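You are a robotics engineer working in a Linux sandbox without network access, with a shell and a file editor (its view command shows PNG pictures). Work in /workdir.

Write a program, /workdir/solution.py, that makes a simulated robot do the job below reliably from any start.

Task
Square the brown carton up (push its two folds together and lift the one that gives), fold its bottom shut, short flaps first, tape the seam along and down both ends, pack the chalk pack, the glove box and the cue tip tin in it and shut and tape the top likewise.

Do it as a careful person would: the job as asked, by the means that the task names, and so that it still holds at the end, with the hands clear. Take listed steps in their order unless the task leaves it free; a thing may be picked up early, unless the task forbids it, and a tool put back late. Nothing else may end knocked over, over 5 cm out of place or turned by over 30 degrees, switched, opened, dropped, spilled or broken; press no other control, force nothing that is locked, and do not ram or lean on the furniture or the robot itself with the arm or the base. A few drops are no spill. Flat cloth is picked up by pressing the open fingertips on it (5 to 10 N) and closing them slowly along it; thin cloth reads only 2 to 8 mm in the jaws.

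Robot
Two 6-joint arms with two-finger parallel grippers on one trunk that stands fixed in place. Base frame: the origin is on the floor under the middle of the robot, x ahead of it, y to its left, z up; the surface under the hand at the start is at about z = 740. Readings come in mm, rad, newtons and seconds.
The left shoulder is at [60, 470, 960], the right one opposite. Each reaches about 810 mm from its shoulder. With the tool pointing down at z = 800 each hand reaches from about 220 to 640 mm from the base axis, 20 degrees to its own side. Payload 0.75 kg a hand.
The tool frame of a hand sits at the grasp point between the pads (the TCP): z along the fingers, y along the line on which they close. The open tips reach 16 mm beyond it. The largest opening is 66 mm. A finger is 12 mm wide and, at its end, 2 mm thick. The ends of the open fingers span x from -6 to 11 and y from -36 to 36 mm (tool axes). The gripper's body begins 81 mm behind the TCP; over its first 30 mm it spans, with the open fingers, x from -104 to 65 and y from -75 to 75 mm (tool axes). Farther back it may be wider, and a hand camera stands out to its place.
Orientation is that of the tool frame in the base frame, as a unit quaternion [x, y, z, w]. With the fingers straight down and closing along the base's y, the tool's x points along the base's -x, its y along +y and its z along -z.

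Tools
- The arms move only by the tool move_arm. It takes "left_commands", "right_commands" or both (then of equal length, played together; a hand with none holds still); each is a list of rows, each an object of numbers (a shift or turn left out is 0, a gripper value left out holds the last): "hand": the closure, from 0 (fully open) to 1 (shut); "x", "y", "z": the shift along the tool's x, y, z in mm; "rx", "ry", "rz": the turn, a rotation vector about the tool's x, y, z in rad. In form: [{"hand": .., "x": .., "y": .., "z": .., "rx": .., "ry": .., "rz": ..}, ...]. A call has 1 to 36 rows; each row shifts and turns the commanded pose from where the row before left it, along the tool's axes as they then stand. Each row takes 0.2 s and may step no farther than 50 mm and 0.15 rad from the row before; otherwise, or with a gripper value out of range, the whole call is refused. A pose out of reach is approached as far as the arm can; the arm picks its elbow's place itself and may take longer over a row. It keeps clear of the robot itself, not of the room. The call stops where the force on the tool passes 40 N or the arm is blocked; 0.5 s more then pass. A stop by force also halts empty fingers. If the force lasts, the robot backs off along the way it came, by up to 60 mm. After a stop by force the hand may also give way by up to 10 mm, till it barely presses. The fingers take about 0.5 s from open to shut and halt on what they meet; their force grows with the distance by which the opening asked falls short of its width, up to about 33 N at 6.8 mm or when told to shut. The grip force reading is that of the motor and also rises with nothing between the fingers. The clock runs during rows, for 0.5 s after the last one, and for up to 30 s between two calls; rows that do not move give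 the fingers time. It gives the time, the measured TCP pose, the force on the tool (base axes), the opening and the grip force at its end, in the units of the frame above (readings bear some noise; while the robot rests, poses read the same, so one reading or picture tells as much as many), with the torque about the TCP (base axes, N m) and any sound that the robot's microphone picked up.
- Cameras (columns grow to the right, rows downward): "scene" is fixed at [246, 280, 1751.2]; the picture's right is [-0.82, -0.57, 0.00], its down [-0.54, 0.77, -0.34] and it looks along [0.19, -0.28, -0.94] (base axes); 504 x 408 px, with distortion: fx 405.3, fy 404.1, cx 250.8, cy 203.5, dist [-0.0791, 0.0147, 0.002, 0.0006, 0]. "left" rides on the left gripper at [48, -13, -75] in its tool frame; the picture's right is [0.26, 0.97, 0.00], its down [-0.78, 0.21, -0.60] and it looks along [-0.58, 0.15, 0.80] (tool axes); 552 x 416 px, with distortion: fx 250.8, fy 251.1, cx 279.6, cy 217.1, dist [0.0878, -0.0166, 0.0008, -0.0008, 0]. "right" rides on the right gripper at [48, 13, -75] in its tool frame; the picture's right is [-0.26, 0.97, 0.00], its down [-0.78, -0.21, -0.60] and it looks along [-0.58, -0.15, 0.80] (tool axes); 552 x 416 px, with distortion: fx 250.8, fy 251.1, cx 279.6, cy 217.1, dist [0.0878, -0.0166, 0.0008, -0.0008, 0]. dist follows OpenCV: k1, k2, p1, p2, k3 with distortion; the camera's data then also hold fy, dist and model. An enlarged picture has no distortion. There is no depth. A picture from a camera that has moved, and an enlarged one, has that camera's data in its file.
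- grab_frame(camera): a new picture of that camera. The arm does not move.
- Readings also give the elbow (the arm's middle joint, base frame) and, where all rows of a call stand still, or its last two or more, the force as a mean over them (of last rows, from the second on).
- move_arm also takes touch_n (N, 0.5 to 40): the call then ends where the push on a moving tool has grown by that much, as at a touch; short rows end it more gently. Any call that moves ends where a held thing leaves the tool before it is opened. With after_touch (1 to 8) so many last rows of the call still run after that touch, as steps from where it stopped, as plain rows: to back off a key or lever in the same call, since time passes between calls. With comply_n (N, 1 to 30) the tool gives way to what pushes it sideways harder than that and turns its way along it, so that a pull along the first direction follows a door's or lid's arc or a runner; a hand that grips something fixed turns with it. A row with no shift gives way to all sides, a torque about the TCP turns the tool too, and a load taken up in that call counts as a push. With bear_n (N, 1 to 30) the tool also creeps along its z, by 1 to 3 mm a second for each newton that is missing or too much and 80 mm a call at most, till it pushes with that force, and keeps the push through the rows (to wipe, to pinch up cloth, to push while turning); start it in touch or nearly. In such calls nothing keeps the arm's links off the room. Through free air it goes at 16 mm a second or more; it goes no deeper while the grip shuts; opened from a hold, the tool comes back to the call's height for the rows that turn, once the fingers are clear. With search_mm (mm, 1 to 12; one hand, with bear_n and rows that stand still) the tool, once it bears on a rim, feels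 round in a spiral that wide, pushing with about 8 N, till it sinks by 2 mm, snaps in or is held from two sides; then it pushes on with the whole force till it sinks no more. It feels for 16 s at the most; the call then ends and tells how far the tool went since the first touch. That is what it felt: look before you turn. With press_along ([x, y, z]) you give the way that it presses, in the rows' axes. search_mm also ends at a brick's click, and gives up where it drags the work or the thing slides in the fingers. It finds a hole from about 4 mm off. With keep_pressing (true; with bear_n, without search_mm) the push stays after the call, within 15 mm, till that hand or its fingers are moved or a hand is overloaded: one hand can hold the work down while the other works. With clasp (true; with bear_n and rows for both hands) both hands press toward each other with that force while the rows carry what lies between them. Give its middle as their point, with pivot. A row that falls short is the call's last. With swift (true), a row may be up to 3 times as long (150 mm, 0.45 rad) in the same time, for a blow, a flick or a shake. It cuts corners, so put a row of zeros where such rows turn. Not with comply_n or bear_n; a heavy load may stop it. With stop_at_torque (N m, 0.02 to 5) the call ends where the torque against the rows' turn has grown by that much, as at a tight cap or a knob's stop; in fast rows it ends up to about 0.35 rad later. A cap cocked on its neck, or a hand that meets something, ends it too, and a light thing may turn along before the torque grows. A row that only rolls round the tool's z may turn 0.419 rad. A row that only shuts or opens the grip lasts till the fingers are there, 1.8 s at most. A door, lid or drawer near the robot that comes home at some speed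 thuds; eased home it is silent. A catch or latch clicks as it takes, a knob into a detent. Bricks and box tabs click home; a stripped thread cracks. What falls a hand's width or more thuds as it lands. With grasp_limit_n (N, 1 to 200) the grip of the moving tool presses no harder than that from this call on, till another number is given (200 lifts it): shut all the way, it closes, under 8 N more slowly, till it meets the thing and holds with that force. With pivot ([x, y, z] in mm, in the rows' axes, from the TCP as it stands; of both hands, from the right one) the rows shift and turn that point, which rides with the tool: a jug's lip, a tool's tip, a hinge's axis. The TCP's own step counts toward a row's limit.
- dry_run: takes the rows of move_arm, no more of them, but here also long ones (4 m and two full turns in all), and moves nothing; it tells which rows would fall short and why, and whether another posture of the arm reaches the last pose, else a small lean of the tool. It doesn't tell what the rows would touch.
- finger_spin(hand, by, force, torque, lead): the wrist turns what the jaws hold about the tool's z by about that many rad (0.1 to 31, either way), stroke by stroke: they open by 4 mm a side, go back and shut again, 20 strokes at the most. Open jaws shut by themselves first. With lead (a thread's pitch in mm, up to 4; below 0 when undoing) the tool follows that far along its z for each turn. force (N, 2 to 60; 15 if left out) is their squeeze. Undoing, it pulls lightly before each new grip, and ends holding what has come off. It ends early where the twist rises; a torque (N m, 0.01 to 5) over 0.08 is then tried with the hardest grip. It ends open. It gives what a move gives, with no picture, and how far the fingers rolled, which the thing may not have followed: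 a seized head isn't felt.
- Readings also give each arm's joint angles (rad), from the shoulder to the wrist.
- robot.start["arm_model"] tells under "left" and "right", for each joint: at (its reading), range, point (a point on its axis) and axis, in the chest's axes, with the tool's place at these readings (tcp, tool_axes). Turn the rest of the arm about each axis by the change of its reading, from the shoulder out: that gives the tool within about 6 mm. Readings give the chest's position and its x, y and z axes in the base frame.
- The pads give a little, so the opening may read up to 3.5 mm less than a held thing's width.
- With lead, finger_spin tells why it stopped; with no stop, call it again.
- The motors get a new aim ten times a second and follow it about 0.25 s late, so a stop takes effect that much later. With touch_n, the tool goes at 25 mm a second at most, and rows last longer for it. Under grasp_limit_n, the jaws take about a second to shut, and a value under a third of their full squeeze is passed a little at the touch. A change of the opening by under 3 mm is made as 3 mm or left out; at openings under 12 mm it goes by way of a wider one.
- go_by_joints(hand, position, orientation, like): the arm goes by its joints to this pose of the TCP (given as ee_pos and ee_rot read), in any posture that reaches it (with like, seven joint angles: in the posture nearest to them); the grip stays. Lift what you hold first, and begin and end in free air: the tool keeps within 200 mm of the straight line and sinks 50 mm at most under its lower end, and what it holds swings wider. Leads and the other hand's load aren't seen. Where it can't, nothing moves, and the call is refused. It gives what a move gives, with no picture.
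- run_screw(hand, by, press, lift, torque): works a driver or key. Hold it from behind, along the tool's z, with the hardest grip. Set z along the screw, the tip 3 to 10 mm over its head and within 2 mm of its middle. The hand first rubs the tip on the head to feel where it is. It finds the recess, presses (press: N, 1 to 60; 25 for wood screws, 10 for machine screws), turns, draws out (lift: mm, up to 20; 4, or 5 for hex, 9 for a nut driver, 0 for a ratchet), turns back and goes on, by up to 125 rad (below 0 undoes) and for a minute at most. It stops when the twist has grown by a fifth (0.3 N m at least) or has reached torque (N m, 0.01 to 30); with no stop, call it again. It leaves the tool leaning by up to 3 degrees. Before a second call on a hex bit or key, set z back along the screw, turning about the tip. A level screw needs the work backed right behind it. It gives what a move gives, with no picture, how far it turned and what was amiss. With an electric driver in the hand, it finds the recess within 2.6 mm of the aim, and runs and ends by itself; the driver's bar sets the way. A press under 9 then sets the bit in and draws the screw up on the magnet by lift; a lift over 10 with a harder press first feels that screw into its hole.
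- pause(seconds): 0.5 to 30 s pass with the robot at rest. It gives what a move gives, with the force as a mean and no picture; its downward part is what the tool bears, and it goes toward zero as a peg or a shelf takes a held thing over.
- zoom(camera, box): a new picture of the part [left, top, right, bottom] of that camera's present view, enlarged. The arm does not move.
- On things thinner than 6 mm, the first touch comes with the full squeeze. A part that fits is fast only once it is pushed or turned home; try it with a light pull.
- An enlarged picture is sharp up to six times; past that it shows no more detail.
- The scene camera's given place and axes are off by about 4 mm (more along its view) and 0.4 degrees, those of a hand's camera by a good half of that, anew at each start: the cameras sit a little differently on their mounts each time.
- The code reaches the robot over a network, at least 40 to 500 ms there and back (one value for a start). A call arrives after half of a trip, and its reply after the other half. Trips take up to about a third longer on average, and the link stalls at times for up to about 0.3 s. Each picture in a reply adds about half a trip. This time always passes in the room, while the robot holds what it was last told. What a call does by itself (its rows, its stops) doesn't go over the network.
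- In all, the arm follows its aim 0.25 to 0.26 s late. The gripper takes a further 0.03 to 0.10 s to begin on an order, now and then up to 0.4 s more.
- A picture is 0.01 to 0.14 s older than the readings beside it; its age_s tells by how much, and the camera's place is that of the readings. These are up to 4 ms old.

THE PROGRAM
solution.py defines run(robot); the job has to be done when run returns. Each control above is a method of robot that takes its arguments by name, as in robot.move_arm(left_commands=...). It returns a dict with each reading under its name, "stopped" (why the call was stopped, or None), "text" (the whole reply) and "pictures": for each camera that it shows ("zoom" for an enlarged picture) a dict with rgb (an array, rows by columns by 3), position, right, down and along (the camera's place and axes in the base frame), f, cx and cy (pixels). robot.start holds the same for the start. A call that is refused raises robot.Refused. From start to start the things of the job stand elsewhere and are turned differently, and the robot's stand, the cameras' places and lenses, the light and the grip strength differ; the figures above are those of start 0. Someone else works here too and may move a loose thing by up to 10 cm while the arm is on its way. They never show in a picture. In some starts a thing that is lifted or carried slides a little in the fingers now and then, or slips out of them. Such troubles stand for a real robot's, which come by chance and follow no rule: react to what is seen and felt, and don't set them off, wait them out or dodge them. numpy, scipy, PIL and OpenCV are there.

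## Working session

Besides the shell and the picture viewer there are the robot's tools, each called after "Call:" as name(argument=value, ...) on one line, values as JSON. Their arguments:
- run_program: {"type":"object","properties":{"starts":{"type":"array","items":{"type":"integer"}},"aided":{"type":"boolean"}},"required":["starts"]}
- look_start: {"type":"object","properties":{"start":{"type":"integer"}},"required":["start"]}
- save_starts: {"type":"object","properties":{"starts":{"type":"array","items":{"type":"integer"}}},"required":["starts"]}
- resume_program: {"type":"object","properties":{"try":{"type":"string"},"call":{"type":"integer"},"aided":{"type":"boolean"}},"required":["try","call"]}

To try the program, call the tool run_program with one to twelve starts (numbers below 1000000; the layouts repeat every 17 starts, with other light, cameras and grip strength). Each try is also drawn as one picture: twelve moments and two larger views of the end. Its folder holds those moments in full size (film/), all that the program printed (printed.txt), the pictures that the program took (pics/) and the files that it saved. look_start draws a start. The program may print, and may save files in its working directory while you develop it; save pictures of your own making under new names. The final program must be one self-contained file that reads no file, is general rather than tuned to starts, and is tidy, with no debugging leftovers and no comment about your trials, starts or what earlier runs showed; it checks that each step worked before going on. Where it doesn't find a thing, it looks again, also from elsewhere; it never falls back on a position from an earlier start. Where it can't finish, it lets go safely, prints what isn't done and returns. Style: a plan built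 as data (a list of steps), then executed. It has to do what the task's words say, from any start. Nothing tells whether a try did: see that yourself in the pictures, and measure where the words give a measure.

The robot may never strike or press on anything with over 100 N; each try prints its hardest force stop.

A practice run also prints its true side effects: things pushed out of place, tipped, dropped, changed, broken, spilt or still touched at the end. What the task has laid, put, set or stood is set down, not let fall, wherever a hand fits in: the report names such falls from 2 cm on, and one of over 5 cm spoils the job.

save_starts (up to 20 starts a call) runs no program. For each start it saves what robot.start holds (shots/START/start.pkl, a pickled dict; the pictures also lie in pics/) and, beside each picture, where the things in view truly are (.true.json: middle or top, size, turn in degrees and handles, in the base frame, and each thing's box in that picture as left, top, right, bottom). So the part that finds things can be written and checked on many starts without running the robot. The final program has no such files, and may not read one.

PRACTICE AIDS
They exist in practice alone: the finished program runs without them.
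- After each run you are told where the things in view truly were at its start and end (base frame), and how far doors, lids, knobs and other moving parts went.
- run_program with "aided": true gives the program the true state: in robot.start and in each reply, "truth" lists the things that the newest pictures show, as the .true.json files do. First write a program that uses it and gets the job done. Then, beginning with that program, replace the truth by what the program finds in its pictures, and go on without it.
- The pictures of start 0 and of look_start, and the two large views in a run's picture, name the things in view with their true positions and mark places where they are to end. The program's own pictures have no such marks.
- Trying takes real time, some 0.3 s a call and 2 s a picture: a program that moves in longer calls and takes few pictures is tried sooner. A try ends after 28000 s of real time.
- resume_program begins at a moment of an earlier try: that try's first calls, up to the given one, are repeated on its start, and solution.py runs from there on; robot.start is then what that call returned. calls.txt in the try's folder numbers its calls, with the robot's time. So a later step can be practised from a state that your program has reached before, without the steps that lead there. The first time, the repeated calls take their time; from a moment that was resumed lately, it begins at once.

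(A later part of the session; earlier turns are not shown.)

```bash
cd /workdir; cat src/p3_job.py src/p4_steps.py
```

```text
# ---------------------------------------------------------------- moving and looking

def mirrored(*points):
    return [(x, s * y, z) for x, y, z in points for s in (1, -1)]


HAND_POINTS = np.array(mirrored((-6, 35, 16), (11, 35, 16), (0, 41, -3), (0, 49, -25), (0, 62, -65), (22, 75, -85),
                                (-22, 75, -85), (-60, 30, -85), (-104, 30, -85), (-104, 30, -130), (65, 30, -72),
                                (0, 35, -200)), float)
LOOKOUTS = {"left": ((265, 235), (345, 300), (225, 170)), "right": ((265, -325), (345, -380), (225, -235))}
WORK_SPOT = np.array([410.0, -50, 820])


def camera_mount(hand):
    """The place and the axes (right, down, along) of a hand's camera in its tool frame."""
    s = SIDE[hand]
    return np.array([48.0, -13 * s, -75]), frame([-0.577, 0.153 * s, 0.802], [0.256 * s, 0.967, 0])


def camera_aim(hand, eye, target, roll):
    """The aim that puts a hand's camera at `eye` with the target in the part of the picture clear of the fingers."""
    place, axes = camera_mount(hand)
    R = frame(target - eye, cross(Z, target - shoulder(hand))) @ turn(Z * roll) @ turn(-X * 17) @ axes.T
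    return Aim(eye - R @ place, R, grip=0)


def gaze(hand, eye, target):
    """An aim within reach that looks at the target from about `eye`."""
    homewards = unit((shoulder(hand) - eye) * [1, 1, 0])
    aims = [camera_aim(hand, eye + homewards * back, target, roll)
            for back in (0, 25, 50, 80, 115, 150) for roll in (0, 25, -25, 50, -50, 75, -75)]
    return max(aims, key=lambda aim: min(joint_margin(inverse(hand, aim.p, aim.R)), 6))


def room_left(points, floor, back=630):
    """How far points keep from the floor height, the leaflet at the back, the wall on the left and the robot's platform."""
    x, y, z = points.T
    return min((z - floor).min(), (back + 0.3 * (z - TABLE) - x).min(), (610 - y).min(), np.maximum(x - 200, z - 835).min())


def elbow_room(hand, q):
    return 590 - chain(hand, q)[2][2][1]


class Job:
    """The robot, its arms and what is known of the things on the table."""

    def __init__(self, robot):
        self.robot = robot
        self.arms = {hand: Arm(hand, robot.start) for hand in SIDE}
        self.trims = {"scene": np.zeros(6), "left": np.zeros(12), "right": np.zeros(12)}
        self.greys = {camera: [] for camera in self.trims}
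        self.scene = None
        self.carton = Carton(LYING, np.array([400.0, -60, 0]), 2.0)
        self.things = {}
        self.packed, self.offered = [], set()
        self.grasp = self.mount = self.gun_home = self.gun_rest = None
        self.held = {}
        self.sounds = ""

    def take(self, reply):
        if "left_ee_pos" in reply:
            for arm in self.arms.values():
                arm.read(reply)
        self.sounds += f" {reply.get('heard') or ''}"
        return reply

    def wait(self, seconds):
        self.take(self.robot.pause(seconds=seconds))

    def anchor(self, arm):
        """Gives an arm its commanded pose outright, since rows only change it."""
        p, R = arm.command
        with suppress(self.robot.Refused):
            reply = self.robot.go_by_joints(hand=arm.hand, position=p.tolist(), like=arm.angles,
                                            orientation=Rotation.from_matrix(R).as_quat().tolist())
            arm.anchored = not self.take(reply)["stopped"]

    def play(self, paths, **options):
        """Runs one aim a row for each hand given; a stop on the way or a row that falls short is a setback."""
        for hand in paths:
            if not self.arms[hand].anchored:
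                self.anchor(self.arms[hand])
        n = max(map(len, paths.values()))
        for first in range(0, n, 36):
            try:
                rows = {hand + "_commands": [self.arms[hand].row(path[min(i, len(path) - 1)])
                                             for i in range(first, min(n, first + 36))] for hand, path in paths.items()}
                reply = self.take(self.robot.move_arm(**rows, **options))
                stopped = reply["stopped"] or next((line for line in reply["text"].splitlines() if "out of reach" in line), None)
            except (Setback, self.robot.Refused) as trouble:
                stopped = str(trouble)
            if stopped:
                for hand in paths:
                    self.arms[hand].restart()
                raise Setback(f"a move was stopped: {stopped}")

    def move(self, step=35, hold=0, **aims):
        """Straight moves through the aims of one hand or of both in step; `step` is in mm a row, per leg."""
        aims = {hand: v if isinstance(v, list) else [v] for hand, v in aims.items()}
        steps = step if isinstance(step, tuple) else (step,)
        paths, here = {hand: [] for hand in aims}, {hand: self.arms[hand].aim for hand in aims}
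        for leg in range(max(map(len, aims.values()))):
            there = {hand: v[min(leg, len(v) - 1)] for hand, v in aims.items()}
            n = max(here[hand].rows_to(there[hand], steps[min(leg, len(steps) - 1)]) for hand in aims)
            for hand in aims:
                paths[hand] += [here[hand].towards(there[hand], k / n) for k in range(1, n + 1)]
            here = there
        self.play({hand: path + path[-1:] * hold for hand, path in paths.items()})

    def grip(self, hand, closure, rows=4, **options):
        self.play({hand: [self.arms[hand].aim.but(grip=closure)] * rows}, **options)

    def hand_points(self, hand, q):
        p, R = forward(hand, q)
        return p + np.vstack([HAND_POINTS, self.arms[hand].carried]) @ R.T

    def route(self, hand, goal, others):
        """A path by the joints to the goal, raised as far as it takes to keep clear of everything."""
        arm, carton = self.arms[hand], self.carton.shape()
        start, end = arm.q, arm.joints_for(goal)
        if arm.margin(end) < -3:
            raise Setback(f"the {hand} arm cannot reach {np.round(goal.tcp)}")

        def clearance(q):
            points = self.hand_points(hand, q)
            apart = np.linalg.norm(points[:, None] - others, axis=2).min(initial=999) - 60
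            return min(room_left(points, TABLE + 50), elbow_room(hand, q), carton.distance(points) - 10, apart)

        def raised(q, lift):
            return q + [0, -lift, np.clip(np.radians(160) - q[2], 0, 0.4 * lift), 0, 0, 0]

        def fill(stops):
            path = []
            for a, b in zip(stops, stops[1:]):
                poses = [Aim(*forward(hand, a + (b - a) * t)) for t in np.linspace(0, 1, 9)]
                span = max(max(norm(v.p - u.p) / 36, angle_between(u.R, v.R) / 7) for u, v in zip(poses, poses[1:]))
                n = int(np.ceil(max(8 * span, np.abs(b - a).max() / 0.2, 1)))
                path += [a + (b - a) * k / n for k in range(1, n + 1)]
            return path

        enough, best = min(20, clearance(start) - 2, clearance(end) - 2), (-np.inf, [])
        for up, over in ((0, 0), (0, 0.2), (0.2, 0), (0.2, 0.2), (0, 0.45), (0.45, 0), (0.45, 0.45), (0.75, 0.75)):
            path = fill([start] + [raised(start, up)] * bool(up) + [raised(end, over)] * bool(over) + [end])
            best = max(best, (min(map(clearance, path)), path), key=lambda option: option[0])
            if best[0] >= enough:
                break
        return [Aim(*forward(hand, q), grip=goal.grip) for q in best[1][:-1]] + [goal]

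    def travel(self, **goals):
        """Free moves of one hand or both to their goals."""
        still = [self.hand_points(hand, arm.q) for hand, arm in self.arms.items() if hand not in goals]
        others = np.vstack(still + [np.zeros((0, 3))])
        self.play({hand: self.route(hand, goal, others) for hand, goal in goals.items()})

    def free_hands(self):
        return [hand for hand in SIDE if hand not in self.held]

    def look_out(self, target=WORK_SPOT, choice=0):
        height = min(target[2] + 390, 1240)
        goals = {hand: gaze(hand, np.array([*LOOKOUTS[hand][choice], height]), target) for hand in self.free_hands()}
        goals = {hand: goal for hand, goal in goals.items()
                 if np.abs(self.arms[hand].joints_for(goal) - self.arms[hand].q).max() > 0.05}
        if goals:
            self.travel(**goals)

    def view(self, camera, box=None):
        """A new view from a camera, whole or enlarged."""
        if box is None:
            picture = self.take(self.robot.grab_frame(camera=camera))["pictures"][camera]
            grey = table_grey(picture["rgb"])
            self.greys[camera] += [] if grey is None else [grey]
        else:
            picture = self.take(self.robot.zoom(camera=camera, box=box))["pictures"]["zoom"]
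        white = np.median(self.greys[camera] or [np.full(3, 135.0)], 0)
        view = View(camera, picture, white, self.arms[camera].read_q if camera in SIDE else None)
        view.C, view.R = view.corrected(self.trims[camera])
        if camera == "scene" and box is None:
            self.scene = view
        return view

    def views(self, target, radius, hands):
        """Views from the hands as they stand, and from the scene camera enlarged round the target."""
        middle = self.scene.project(target)
        half = radius * self.scene.f / norm(target - self.scene.C) * self.scene.size / self.scene.size[1]
        low, high = np.maximum(middle - half, 0), np.minimum(middle + half, self.scene.size)
        scene = [self.view("scene", [int(v) for v in (*low, *high)])] if (high - low > 20).all() else []
        return scene + [self.view(hand) for hand in hands]

    def carton_middle(self):
        c = self.carton
        if c.stance == LYING:
            return c.point(0, -75 * cos(c.skew), TABLE + 75 * sin(c.skew))
        return c.point(0, 0, c.crease - 40)

    def glance_at_carton(self):
        """The carton as it shows from where the hands are, or None."""
        return find_carton(self.views(self.carton_middle(), 250, self.free_hands()), self.carton)

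    def locate_carton(self):
        for choice in range(3):
            self.look_out(self.carton_middle(), choice)
            found = self.glance_at_carton()
            if found:
                self.carton = found
                return found
        raise Setback("the carton is not to be seen as it should be")

    def approach_carton(self, hovers):
        """Brings the hands to their hovers by the carton and makes sure that it is still there."""
        before = self.carton
        self.travel(**hovers(before))
        found = self.glance_at_carton()
        if found is None or norm(found.pose - before.pose) > 4:
            if norm(self.locate_carton().pose - before.pose) > 8:
                raise Setback("the carton has been moved")
            self.travel(**hovers(self.carton))
        return self.carton

    def surveys(self, hand):
        """Views of one hand's side of the table, from place after place."""
        middle = np.array([470.0, 200 if hand == "left" else -460, TABLE])
        for dx, dy, height in ((-120, 0, 380), (-20, 110, 330), (-170, -90, 330), (-80, -70, 300), (-160, 150, 300), (-60, -200, 380)):
            eye = middle + [dx, dy * SIDE[hand], height]
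            self.travel(**{hand: gaze(hand, eye, middle + [0, dy * SIDE[hand] / 2, 0])})
            yield self.views(middle, 270, [hand])

    def locate(self, names):
        """Finds things that are to be packed, looking until all are seen."""
        missing = list(names)
        for views in self.surveys("left"):
            for name in list(missing):
                found = find_thing(views, [name], self.things)
                if found:
                    self.things[name] = found.pose
                    missing.remove(name)
            if not missing:
                return
        raise Setback("not to be seen: " + ", ".join(missing))

    def withdraw(self):
        """Takes all pushes off and backs the hands out along their fingers and upwards."""
        for hand, arm in self.arms.items():
            aim = Aim(*arm.pose())
            if aim.p[2] > TABLE + 300:
                continue
            for back, up in ((50, 70), (0, 90), (80, 20), (30, 20)):
                path = [aim, aim.but(Z * up / 4 - aim.R[:, 2] * back / 2), aim.but(Z * up - aim.R[:, 2] * back)]
                if arm.ease(path) > 0:
                    self.move(12, **{hand: path})
                    break


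# ---------------------------------------------------------------- calibration

def survey_postures(job, hand, count, random):
    """Varied, safe postures from which a hand's camera sees the flat carton, in a short order."""
    arm, target, found = job.arms[hand], job.carton_middle(), []
    for _ in range(20000):
        rise = random.uniform(38, 90)
        line = heading(random.uniform(0, 360)) * cos(rise) + Z * sin(rise)
        aim = camera_aim(hand, target + line * random.uniform(260, 400), target, random.uniform(0, 360))
        q = arm.joints_for(aim)
        points = job.hand_points(hand, q)
        if arm.margin(q) > 9 and q[2] < 2.7 and abs(q[3]) < 2.3 and (points[:, 1] * SIDE[hand]).min() > -160 \
                and min(room_left(points, TABLE + 60), elbow_room(hand, q)) > 30:
            found.append((q, aim))
            if len(found) == count:
                break
    q = arm.q
    while found:
        found.sort(key=lambda option: np.abs((option[0] - q) * [2, 2, 2, 1, 1, 0.6]).max())
        q, aim = found.pop(0)
        yield aim


def calibrate(job):
    """Looks at the flat carton from many sides to learn how far joints and cameras are misread."""
    random = np.random.default_rng(len(job.greys["left"]))
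    aside = {hand: gaze(hand, np.array([260.0, 520 * s, 1120]), np.array([400, 380 * s, TABLE])) for hand, s in SIDE.items()}
    job.travel(**aside)
    job.view("scene")

    def overview():
        views = [job.view("scene")] + job.views(job.carton_middle(), 300, ())
        found = find_carton(views, job.carton)
        if not found:
            job.look_out()
            found = job.glance_at_carton()
            job.travel(**aside)
        if not found:
            raise Setback("the flat carton is not to be seen")
        return views[-1], found

    scene, job.carton = overview()
    shape = job.carton.shape()
    seen = [(scene, refine([scene], lambda x: job.carton.given(x).shape(), CARD, job.carton.numbers(),
                           (10, 10, 5) + (0.01,) * 5).matches[0])]
    for hand in SIDE:
        own = []
        for aim in survey_postures(job, hand, 18, random):
            job.travel(**{hand: aim})
            view = job.view(hand)
            match = edges_of(view, shape)
            own += [(view, match)] if match else []
        job.travel(**{hand: aside[hand]})
        if len(own) < 9:
            raise Setback(f"the {hand} camera saw too little of the carton")
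        seen += own
    if norm(overview()[1].pose - job.carton.pose) > 3:
        raise Setback("the carton was moved during the survey")
    pose, trims, residual = fit_trims(*zip(*seen), job.carton)
    if residual > 0.45:
        raise Setback("the views of the carton disagree")
    job.carton.pose, job.trims = pose, trims
    for hand, arm in job.arms.items():
        arm.trim(np.radians(trims[hand][6:]))
```

```bash
cd /workdir; cat src/p5_items.py
```

```text
# ---------------------------------------------------------------- loose things

ITEMS = (TIN, GLOVE, CHALK)
PACKING_POSE = np.array([400.0, -20, 0])
PACKING_TILT = 28
FLOOR = 2 * BOARD

Grasp = namedtuple("Grasp", "aim way tilt along rise")


def closure_for(opening):
    return max(0.0, 1 - opening / 66)


def body_of(name, pose):
    """A plain box round a loose thing."""
    size = KINDS[name].size
    return on_table(Boxes.of(drum((0, 0, 12), 25.5, 24, 4) if name == TIN else block((0, 0, size[2] / 2), size)), pose)


def grasp_on(name, pose, way, tilt, along, rise=0):
    """A grasp across a thing, the fingertips leaning along it in the direction `way`, the camera below."""
    ahead, size = heading(way), KINDS[name].size
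    p = np.array([pose[0], pose[1], TABLE + max(size[2] - 6, 23) + rise]) + ahead * along
    return Grasp(Aim(p, frame(leaning(ahead, tilt), -ahead), grip=closure_for(size[1] + 16)), way, tilt, along, rise)


def backed(aim, distance):
    return aim.but(-aim.R[:, 2] * distance)


def neighbours(job, name):
    return [body_of(other, job.things[other]) for other in ITEMS if other != name and other not in job.packed]


def gap_to(shapes, name, pose):
    """How far a thing lying there would keep from the shapes."""
    corners = body_of(name, pose).corners().reshape(-1, 3)
    outline = np.vstack([(corners + np.roll(corners, k, 0)) / 2 for k in (0, 2, 4)])
    return min((shape.distance(outline) for shape in shapes), default=np.inf)


def grasp_room(job, name, aim, carton):
    """How freely the left hand gets to a grasp and away: the least of joint margin and clearance."""
    arm = job.arms["left"]
    ease = arm.ease([backed(aim, 100), aim, aim.but(Z * 40), backed(aim.but(Z * 40), 70)])
    if ease < 0:
        return ease
    points = aim.p + HAND_POINTS @ aim.R.T
    sweep = np.vstack([points, points + Z * 40] + [points - aim.R[:, 2] * d for d in (15, 50, 100)])
    return min([ease, room_left(sweep[4:], TABLE, max(630, aim.p[0] + 50)), carton.distance(sweep) - 6]
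               + [other.distance(sweep) for other in neighbours(job, name)])


def ways_along(name, pose):
    return range(0, 360, 15) if name == TIN else (pose[2], pose[2] + 180)


def packing_grasp(job, name, pose, carton, room=3):
    """The grasp by which a thing lying there can go straight into the carton, or None."""
    grasps = [grasp_on(name, pose, way, PACKING_TILT, 0 if name == TIN else 16) for way in ways_along(name, pose)]
    rooms = [min(grasp_room(job, name, g.aim, carton), 12) - abs(wrap(g.way + 50)) / 100 for g in grasps]
    return grasps[int(np.argmax(rooms))] if max(rooms) > room else None


def shifting_grasp(job, name, pose, carton):
    """The plainest grasp that reaches a thing, or None."""
    reach = -(KINDS[name].size[0] / 2 - 26)
    grasps = [grasp_on(name, pose, way, tilt, along, rise) for way in ways_along(name, pose)
              for tilt in (0, 10, 20, 30, 40, 50) for along in {0, reach} for rise in (0, 7)]
    grasps.sort(key=lambda g: abs(g.tilt - 20) / 2 - g.along / 2 + abs(wrap(g.way + 40)) / 20 + 3 * g.rise)
    for least in (5, 1):
        for grasp in grasps:
            if grasp_room(job, name, grasp.aim, carton) > least:
                return grasp
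    return None


def holds(job, hand, width):
    return width - 7 < job.arms[hand].opening < width + 4


def sighted(job, name, hand, target):
    """Corrects a thing's pose, where it can, by a look from a hand that hovers near it; False if it is no longer there."""
    pose, views = job.things[name], job.views(target, 60 + KINDS[name].size[0] / 2, [hand])
    seen = find_thing(views, [name], job.things)
    if seen is None:
        return not has_moved(views, name, pose)
    if norm(seen.pose[:2] - pose[:2]) > 15 or abs(wrap(seen.pose[2] - pose[2], KINDS[name].period or 1)) > 8:
        return False
    job.things[name] = seen.pose
    return True


def close_in(job, name, grasp):
    """Nears a grasp in stages, with a look at each; gives it as corrected, or None if the thing is no longer there."""
    job.travel(left=backed(grasp.aim, 100))
    yaw = job.things[name][2]
    if not sighted(job, name, "left", grasp.aim.p):
        return None
    pose = job.things[name]
    grasp = grasp_on(name, pose, grasp.way + wrap(pose[2] - yaw, 180), *grasp[2:])
    job.move(20, 1, left=backed(grasp.aim, 45))
    if has_moved(job.views(grasp.aim.p, 150, ["left"]), name, pose):
        return None
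    job.move((15, 8), 1, left=[backed(grasp.aim, 30), grasp.aim])
    return grasp


def pick_up(job, name, choose):
    """Takes a thing with the left hand; gives the grasp, or None if there is none."""
    arm, width = job.arms["left"], KINDS[name].size[1]
    for _ in range(5):
        grasp = choose(job, name, job.things[name], job.carton.shape())
        if grasp is None:
            return None
        grasp = close_in(job, name, grasp)
        if grasp:
            job.grip("left", 1, grasp_limit_n=25)
        if grasp and holds(job, "left", width):
            arm.weight = 0.6
            arm.carried = (body_of(name, job.things[name]).corners().reshape(-1, 3) - grasp.aim.p) @ grasp.aim.R
            job.held["left"], job.grasp = name, grasp
            lifted = grasp.aim.but(Z * 40, grip=1)
            job.move((10, 20), left=[lifted, backed(lifted, 70)])
            if holds(job, "left", width):
                return grasp
        release(job, "left", 66)
        job.withdraw()
        job.locate([name])
    raise Setback(f"the {name} could not be taken")


def release(job, hand, opening):
    arm = job.arms[hand]
    job.held.pop(hand, None)
    arm.weight, arm.carried = 0.0, np.zeros((0, 3))
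    job.grip(hand, closure_for(opening))


def in_the_way(job, name, pose):
    """Whether a thing lies where the carton is to be squared, turned and packed."""
    corners = body_of(name, pose).corners().reshape(-1, 3)
    near_fold = job.carton.stance == LYING and any(abs(a) < 110 and b < 175 for a, b in map(job.carton.local, corners))
    return near_fold or ((corners[:, 0] < 600) & (corners[:, 1] < 165)).any()


def open_carton():
    return Carton(UPRIGHT, PACKING_POSE, flaps=(-35, 0, -35, 0)).shape()


def lies_ready(job, name, pose, room=3):
    return not in_the_way(job, name, pose) and packing_grasp(job, name, pose, open_carton(), room) is not None


def free_spot(job, name, grasp):
    """The nearest handy place for a thing held so, and the aim that sets it down there."""
    carton = job.carton.shape()
    spots = [np.array([x, y, way], float) for x in range(340, 531, 30) for y in range(220, 431, 30) for way in (-60, -30, 0, -90)]
    spots.sort(key=lambda s: norm(s[:2] - job.things[name][:2]) + abs(wrap(s[2] - grasp.way)))
    for gap, room in ((45, 10), (25, 8), (25, 4)):
        for spot in spots:
            if gap_to(neighbours(job, name) + [carton], name, spot) > gap and lies_ready(job, name, spot, room):
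                aim = grasp_on(name, spot, spot[2], *grasp[2:]).aim.but(grip=1)
                if grasp_room(job, name, aim, carton) > 3:
                    return spot, aim
    raise Setback(f"there is no room to put the {name} aside")


def set_down(job):
    """Sets what the left hand holds down at a handy place."""
    name = job.held.get("left")
    if name is None:
        return
    if not holds(job, "left", KINDS[name].size[1]):
        return release(job, "left", 66)
    spot, aim = free_spot(job, name, job.grasp)
    job.travel(left=backed(aim.but(Z * 40), 70))
    job.move((20, 10, 4), 1, left=[aim.but(Z * 40), aim.but(Z * 10), aim.but(-Z * 3)])
    release(job, "left", KINDS[name].size[1] + 16)
    job.things[name] = spot
    job.move((10, 25), left=[backed(aim.but(grip=None), 35), backed(aim.but(grip=None), 100)])


def drawing_path(job, hand, start, end, force, shapes):
    """The shut fingertips' way down onto a thing's top and along the table with it, or None."""
    def tips(t, up, tilt, roll, press=0.0):
        p = start + (end - start) * t
        outwards = unit((p - shoulder(hand)) * [1, 1, 0])
        return Aim(p + Z * up, frame(leaning(outwards, tilt * (1 - 0.6 * t)), outwards) @ turn(Z * roll),
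                   (unit(end - start) * 0.5 * (t > 0) - Z) * press, 1, np.array([-6, 0, 16.0]))

    def merit(path):
        sweep = np.vstack([aim.tcp + HAND_POINTS[6:] @ aim.R.T for aim in path])
        return min([job.arms[hand].ease(path), 8] + [shape.distance(sweep) for shape in shapes])

    paths = [[backed(tips(0, 50, tilt, roll), 90), tips(0, 30, tilt, roll), tips(0, 0, tilt, roll)]
             + [tips(t, 0, tilt, roll, force) for t in (0, 0.1, 0.5, 1)] + [tips(1, 80, tilt, roll)]
             for tilt in range(20, 53, 4) for roll in (16, -16)]
    path = max(paths, key=merit)
    return path if merit(path) > 0 else None


def draw(job, hand, name, path):
    """Runs a drawing path, unless the thing is no longer there."""
    hover, over, *rest = path
    job.travel(**{hand: hover})
    job.move(20, 1, **{hand: over})
    moved = has_moved(job.views(over.p, 60 + KINDS[name].size[0] / 2, [hand]), name, job.things[name])
    job.move((8, 8, 8, 8, 8, 15), **{hand: hover if moved else rest})


def shift_thing(job, name):
    """Brings a thing to a handy place or, if it lies too far off to be grasped, nearer; False if it is out of reach."""
    if pick_up(job, name, shifting_grasp):
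        set_down(job)
        return True
    pose, size = job.things[name], np.array(KINDS[name].size, float)
    middle, axes, inner = np.array([pose[0], pose[1], TABLE + size[2]]), turn(Z * pose[2]), (size / 2 - 18) * [1, 1, 0]
    homewards = (shoulder("left") - middle) * [1, 1, 0]
    start = middle + axes @ np.clip(homewards @ axes, -inner, inner)
    path = drawing_path(job, "left", start, start + unit(homewards) * 90, 5, neighbours(job, name) + [job.carton.shape()])
    if path:
        draw(job, "left", name, path)
    return bool(path)


def make_ready(job, names):
    """Moves things until each of those named lies out of the way and handy to be packed."""
    loose = [name for name in ITEMS if name not in job.packed]
    for _ in range(9):
        job.locate(loose)
        awkward = [name for name in names if not lies_ready(job, name, job.things[name])]
        if not awkward:
            return
        awkward.sort(key=lambda name: (shifting_grasp(job, name, job.things[name], job.carton.shape()) is None,
                                       norm(job.things[name][:2] - shoulder("left")[:2])))
        if not any(shift_thing(job, name) for name in awkward):
            raise Setback("out of reach: " + ", ".join(awkward))
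    raise Setback("the things do not come to lie handy")
```

```bash
cd /workdir; cat src/p6_carton.py
```

```text
# ---------------------------------------------------------------- squaring and turning the carton

FOLDING_POSE = np.array([410.0, -30, 90])
TAPING_POSE = {INVERTED: np.array([362.0, -126, -2]), UPRIGHT: np.array([372.0, -120, 5])}

# The carton's skew, the fingers' lean and opening, their push sideways and down.
BENDING_PAST_SQUARE = ((98, -10, 24, 3, 14), (100, -10, 35, 3, 14), (102, -10, 46, 3, 13), (112, 8, 46, 1.5, 10),
                       (124, 18, 46, 0.5, 7), (135, 20, 46, 0, 6))
BACK_TO_SQUARE = ((120, 20, 46, 0, 3), (105, 20, 46, 0, 2), (92, 20, 46, 0, 0))


def both(poses):
    """Turns a list of {hand: aim} into {hand: list of aims}."""
    return {hand: [pose[hand] for pose in poses] for hand in poses[0]}


def stopper(c, across, height, lean=24, push=ZERO):
    """The left fingertips, which stop the fold that stays on the table."""
    ahead, left = c.axes
    stretch = np.interp(norm(c.point(0, LENGTH / 2, 960) - shoulder("left")), [500, 560, 680], [-14, 0, 20])
    R = turn(-left * stretch) @ frame(leaning(-left, lean), -ahead)
    return Aim(c.point(0, across, TABLE + height), R, push, 1, np.array([0, -2, 16.0]))


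def lifter(c, skew, push=ZERO):
    """The right fingers, a little apart: the lower tip meets the flat fold, later the corner nests between both."""
    ahead, left = c.axes
    lean, opening = np.interp(skew, [20, 85], [25, 40]), 24
    top = opening * min(1 / cos(lean), cos(lean) + sin(lean) * cos(skew) / sin(max(skew, 1)))
    nested = np.clip((skew - 20) / 50, 0, 1)
    at = np.array([2, opening / 2 - top * cos(lean), 16 - top * sin(lean) * nested])
    fold = c.point(0, -LENGTH / 2 - WIDTH * cos(skew), TABLE + BOARD + WIDTH * sin(skew))
    outside = (Z - left * (1 + cos(skew))) * BOARD * nested
    return Aim(fold + outside, frame(leaning(left, lean), -ahead), push, closure_for(opening), at)


def presser(c, skew, lean, opening, side, down):
    """The right hand's upper fingertip on the uppermost wall, the other clear of the corner, which would pinch it."""
    ahead, left = c.axes
    p = c.point(0, 22 - LENGTH / 2 - WIDTH * cos(skew), TABLE + 2 * BOARD + WIDTH * sin(skew))
    return Aim(p, frame(leaning(left, lean), -ahead), left * side - Z * down, closure_for(opening), np.array([2, opening / 2, 16]))


def squeeze(c, skew, rise=0.0, effort=1.0):
    """Both hands pushing the folds together along the carton's diagonal."""
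    left = c.axes[1]
    line = unit(stopper(c, 110, BOARD).p - lifter(c, skew).p) * np.interp(skew, [10, 20, 45, 70], [15, 12, 7, 5]) * effort
    return {"left": stopper(c, 110, 0, 24 + skew / 5, -left * (line @ left) * min(1, (100 - skew) / 30) - Z),
            "right": lifter(c, skew, line - Z * np.interp(skew, [45, 88], [0, 11])).but(Z * rise)}


def spare_span(job):
    """How much farther apart the two hands are than they should be."""
    left, right = job.arms.values()
    return norm(left.aim.p + left.error() - right.aim.p - right.error()) - norm(left.aim.p - right.aim.p)


def pop_open(job, height):
    """Pushes the folds together, the free one at the seam between its two layers, and lifts it; True if it gives."""
    c = job.approach_carton(lambda c: {"left": stopper(c, 122, 60), "right": lifter(c, c.skew).but(Z * 55 - c.axes[1] * 15)})
    left, arm = c.axes[1], job.arms["right"]
    aim, rise = lifter(c, c.skew).but(-left * 9), 0.0
    if c.skew < 10:
        job.move((12, 4), 1, left=stopper(c, 120, 0), right=[aim, replace(aim, p=aim.p * [1, 1, 0] + Z * TABLE, push=-Z * 3)])
        wanted = arm.aim.p[2] + arm.error()[2] + height + WIDTH * (sin(c.skew) - sin(2))
        rise = wanted - aim.p[2]
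        for near in (3, 6):
            job.move(3, 1, left=stopper(c, 118 - near, 0, push=-Z), right=aim.but(left * near + Z * rise))
            rise += wanted - arm.aim.p[2] - arm.error()[2]
    else:
        job.move(12, left=stopper(c, 120, 0), right=aim)
    job.move(4, 1, **both([squeeze(c, c.skew, rise, 0.2), squeeze(c, c.skew, rise)]))
    path = [squeeze(c, skew, rise) for skew in (c.skew, 6, 10, 15, 20, 30, 40) if skew >= c.skew]
    if spare_span(job) > -15:
        job.move(9, 1, **both(path))
        if abs(spare_span(job)) < 12:
            return True
        job.move(12, **both(path[::-1] + [squeeze(c, c.skew, rise, 0.1)]))
    job.withdraw()
    return False


def clear_work_area(job):
    make_ready(job, ITEMS)
    put_gun(job, gun_aside)


def square(job):
    """Opens the flat carton and bends it past square, so that it springs back to square."""
    if abs(job.locate_carton().skew - 90) < 5:
        return
    if gun_room(job, job.things[GUN]) < GUN_ROOM / 2 or any(in_the_way(job, name, job.things[name]) for name in ITEMS):
        clear_work_area(job)
    if not any(pop_open(job, height) for height in (8, 10, 6.5, 9)):
        raise Setback("the fold does not give")
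    c = job.carton
    left = c.axes[1]
    job.move(9, **both([squeeze(c, skew) for skew in (50, 60, 70, 80, 88) if skew > min(c.skew, 85)]))
    job.move(25, left=[stopper(c, 125, 40, 40), stopper(c, 170, 150, 30), stopper(c, 220, 200, 20)])
    job.move(10, right=[lifter(c, 96, left * 3.5 - Z * 14)] + [presser(c, *stage) for stage in BENDING_PAST_SQUARE])
    job.wait(12)
    job.move((15, 15, 10, 25), right=[presser(c, *stage) for stage in BACK_TO_SQUARE] + [backed(presser(c, 90, 20, 46, 0, 0), 90)])
    job.carton = replace(c, skew=90.0)
    if abs(job.locate_carton().skew - 90) > 5:
        raise Setback(f"the carton stands at {job.carton.skew:.0f} degrees")


@dataclass
class Tumble:
    """A turn of the carton, clasped between the two left fingertips and the shut right ones."""
    start: np.ndarray
    end: np.ndarray
    half: float
    above: float
    roll: float
    angle: float
    tilts: tuple
    height: object

    def hands(self, t, gap=0.0, push=0.0, lift=0.0):
        x, y, yaw = self.start + (self.end - self.start) * t
        swivel = turn(Z * yaw)
        R = swivel @ turn(Y * self.angle * t)
        middle = np.array([x, y, TABLE + self.height(t) + lift])
        tilt = np.interp(t, np.linspace(0, 1, len(self.tilts)), self.tilts)
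        return {hand: Aim(middle + R @ [0, s * (self.half + gap), self.above],
                          R @ turn(Y * self.roll) @ turn(X * s * tilt) @ frame(-s * Y, -Z),
                          -s * push * R[:, 1], 0.1 if hand == "left" else 1, Z * 16) for hand, s in SIDE.items()}

    def hovers(self):
        return self.hands(0, 45, lift=50)

    def perform(self, job, push=10):
        job.move((25, 8, 8), **both([self.hands(0, 22), self.hands(0), self.hands(0, push=push)]))
        job.move(20, **both([self.hands(t, push=push, lift=12) for t in np.linspace(0, 1, int(abs(self.angle) / 7) + 2)]))
        job.move((5, 8, 10, 35), **both([self.hands(1, push=push, lift=-2), self.hands(1, lift=-2), self.hands(1, 25),
                                         self.hands(1, 70, lift=60)]))


def onto_its_top(c):
    return Tumble(c.pose, FOLDING_POSE - [0, 0, 90], LENGTH / 2 + BOARD, 15, 10, 90, (12, 6, 0),
                  lambda t: 127 * sin(90 * t) + 78.5 * cos(90 * t))


def onto_its_bottom(c):
    return Tumble(np.array([*c.pose[:2], wrap(c.pose[2], 180)]), PACKING_POSE, WIDTH / 2 + BOARD, 0, 180, -180, (4, 7, 8, 8, 10, 17),
                  lambda t: max(114 * sin(180 * t) + depth * cos(180 * t) for depth in (MIDDLE[INVERTED], -MIDDLE[UPRIGHT])))


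def tumble(job, plan, result):
    """Clasps the carton between both hands and turns it over into the stance of `result`."""
    job.locate_carton()
    before = job.approach_carton(lambda c: plan(c).hovers())
    plan(before).perform(job)
    try:
        job.carton = result
        if job.locate_carton().stance == UPRIGHT and shows_taped_seam(job, replace(before, pose=job.carton.pose)):
            raise Setback("the carton has not turned over")
    except Setback:
        job.carton = before
        raise


def stands_at(c, pose, tolerance):
    return norm(c.pose[:2] - pose[:2]) < tolerance and abs(wrap(c.pose[2] - pose[2], 180)) < tolerance / 3


def carry(job, pose, tolerance):
    """Lifts the standing carton over to a pose by its long walls, unless it is near enough."""
    def plan(c):
        return Tumble(facing(c, X).pose, pose, WIDTH / 2 + BOARD, 5, 0, 0, (14,), lambda t: MIDDLE[c.stance])

    for _ in range(3):
        job.carton = facing(job.locate_carton(), X)
        if stands_at(job.carton, pose, tolerance):
            return
        plan(job.approach_carton(lambda c: plan(c).hovers())).perform(job)
        job.carton = replace(job.carton, pose=pose)
    raise Setback("the carton does not come to its place")


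def swing_path(c, pose, side, sense, lean):
    """The aims of a hand that pinches a long flap (side -1 or 1) and draws the carton round to a pose."""
    angle = c.flaps[1 + side]
    path = []
    for t in np.linspace(0, 1, int(abs(pose[2] - c.pose[2]) / 7) + 2):
        now = replace(c, pose=c.pose + (pose - c.pose) * t)
        ahead, left = now.axes
        up = Z * cos(angle) - left * side * sin(angle)
        path.append(Aim(now.point(0, side * (WIDTH + BOARD) / 2, c.crease) + up * 57,
                        frame(ahead * sin(lean) - up * cos(lean), ahead * sense)))
    return path


def best_swing(job, c, pose):
    """The hand, the carton's pose at the end and the path of the easiest swing."""
    targets = [np.array([*pose[:2], pose[2] + half]) for half in range(-720, 721, 180) if abs(pose[2] + half - c.pose[2]) < 130]

    def rated(hand, target, side, sense, lean):
        path = swing_path(c, target, side, sense, lean)
        ease = job.arms[hand].ease([backed(path[0], 55)] + path + [backed(path[-1], 55)])
        return min(ease, 10) - abs(target[2] - c.pose[2]) / 100 - abs(lean) / 20, hand, target, path

    options = (rated(*option) for option in product(SIDE, targets, (1, -1), (1, -1), (0, 22, -22)))
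    return max(options, key=lambda option: option[0])[1:]


def swing(job, pose, tolerance):
    """Draws the standing carton round to a pose by one of its long flaps, unless it is near enough."""
    for _ in range(4):
        c = job.locate_carton()
        if stands_at(c, pose, tolerance):
            return

        def hovers(c):
            hand, _, path = best_swing(job, c, pose)
            return {hand: backed(path[0], 55).but(grip=0.3)}

        hand, target, path = best_swing(job, job.approach_carton(hovers), pose)
        job.move(15, **{hand: path[0]})
        job.grip(hand, 1, 3, grasp_limit_n=200)
        job.move(12, **{hand: [aim.but(Z * 2) for aim in path[1:]]})
        job.grip(hand, 0.3, 3)
        job.move(20, **{hand: backed(path[-1], 55)})
        job.carton = replace(job.carton, pose=target)
    raise Setback("the carton does not come round")


# ---------------------------------------------------------------- flaps

def facing(c, direction):
    """The same carton with its heading reversed, if need be, so that it runs along a direction."""
    if c.axes[0] @ direction > 0:
        return c
    return replace(c, pose=np.array([*c.pose[:2], wrap(c.pose[2] + 180)]), flaps=c.flaps[2:] + c.flaps[:2])


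def on_flap(crease, out, angle, radius, off):
    """A point off a flap's outer face, and that face's normal."""
    normal = out * cos(angle) + Z * sin(angle)
    return crease + radius * (Z * cos(angle) - out * sin(angle)) + normal * (BOARD / 2 + off), normal


def short_flap_tips(c, angles, radius=45, off=0, effort=1):
    ahead, left = c.axes
    aims = {}
    for (hand, s), angle in zip(SIDE.items(), np.broadcast_to(angles, 2)):
        out = ahead * s
        p, normal = on_flap(c.point(s * (LENGTH + BOARD) / 2, -3, c.crease - LONG_CREASE + SHORT_CREASE), out, angle, radius, off)
        R = frame(leaning(-out, np.interp(angle, [0, 90, 140], [50, 25, 1])), -out) @ turn(Z * 55 * s)
        push = -normal * effort * np.interp(angle, [0, 50, 130, 155], [0, 3, 4.5, 7])
        aims[hand] = Aim(p, R, push, 1, np.array([np.interp(angle, [0, 60], [5, -5]), 0, 16]))
    return aims


def fold_short_flaps(job, farthest):
    """Bends both short flaps far into the carton, so that they spring back to level."""
    swing(job, FOLDING_POSE, 25)
    job.carton = facing(job.carton, Y)

    def start(c):
        return np.minimum([c.flaps[1], c.flaps[3]], 60) - 5

    c = job.approach_carton(lambda c: short_flap_tips(c, start(c), 55, 40))
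    job.move(12, **both([short_flap_tips(c, angles) for angles in np.linspace(start(c), farthest, 14)]))
    job.wait(5)
    job.move((15,) * 5 + (30,), **both([short_flap_tips(c, angle, effort=(angle - 80) / 100) for angle in np.linspace(145, 80, 5)]
                                       + [short_flap_tips(c, 45, 110, 60, 0)]))
    job.carton = replace(c, flaps=(c.flaps[0], 88, c.flaps[2], 88))
    if min(job.locate_carton().flaps[1::2]) < 68:
        raise Setback("a short flap still stands up")


def long_flap_tips(c, angles, radius=55, off=0, effort=1):
    aims = {}
    for (hand, s), angle in zip(SIDE.items(), np.broadcast_to(angles, 2)):
        out = c.axes[1] * s
        p, normal = on_flap(c.point(0, s * (WIDTH + BOARD) / 2, c.crease), out, angle, radius, off)
        R = frame(leaning(-out, np.interp(angle, [-30, 0, 90], [68, 63, 50])), -out)
        push = -normal * effort * np.interp(angle, [-30, 0, 50, 80, 92], [0, 1, 4, 6, 9])
        aims[hand] = Aim(p, R, push, 0.5, np.array([np.interp(angle, [0, 40], [5, -5]), 0, 16]))
    return aims


def fold_long_flaps(job):
    """Presses both long flaps down flat, so that they stay well over and one hand can shut them."""
    swing(job, TAPING_POSE[job.carton.stance], 12)
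    job.carton = facing(job.carton, X)

    def start(c):
        return np.array([c.flaps[2], c.flaps[0]]) - 5

    c = job.approach_carton(lambda c: long_flap_tips(c, start(c), 80, 45))
    first = np.linspace(start(c), max(start(c).max(), 10), 4)
    job.move(10, **both([long_flap_tips(c, angles) for angles in [*first, *np.linspace(first[-1], 92, 10)]]))
    job.wait(8)
    job.move((15, 15, 15, 30), **both([long_flap_tips(c, angle, effort=(angle - 50) / 60) for angle in (80, 65, 50)]
                                      + [long_flap_tips(c, 50, 70, 60, 0)]))
    job.carton = replace(c, flaps=(50, 88, 50, 88))
    if min(job.locate_carton().flaps[0::2]) < 44:
        raise Setback("a long flap springs back too far")


def spreading_tips(c, angle, lift=0.0):
    aims = {}
    for hand, s in SIDE.items():
        out = c.axes[1] * s
        p, normal = on_flap(c.point(0, s * (WIDTH + BOARD) / 2, c.crease), out, angle, 50, -BOARD)
        push = normal * np.interp(angle, [-60, -20, 0], [5, 3, 0])
        aims[hand] = Aim(p + Z * lift, frame(leaning(-out, 20), -out), push, 1, np.array([-6, 0, 14.0]))
    return aims


def spread_long_flaps(job):
    """Bends the long flaps outwards to make room for the hand."""
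    swing(job, PACKING_POSE, 25)
    job.carton = facing(job.carton, X)
    c = job.approach_carton(lambda c: spreading_tips(c, 16, 70))
    job.move((15, 8), **both([spreading_tips(c, angle) for angle in np.linspace(16, -64, 9)]))
    job.wait(5)
    job.move((12, 12, 25), **both([spreading_tips(c, -30), spreading_tips(c, -5), spreading_tips(c, -5, 80)]))
    job.carton = replace(c, flaps=(-30, c.flaps[1], -30, c.flaps[3]))
    if max(job.locate_carton().flaps[0::2]) > -14:
        raise Setback("a long flap does not stay spread")
```

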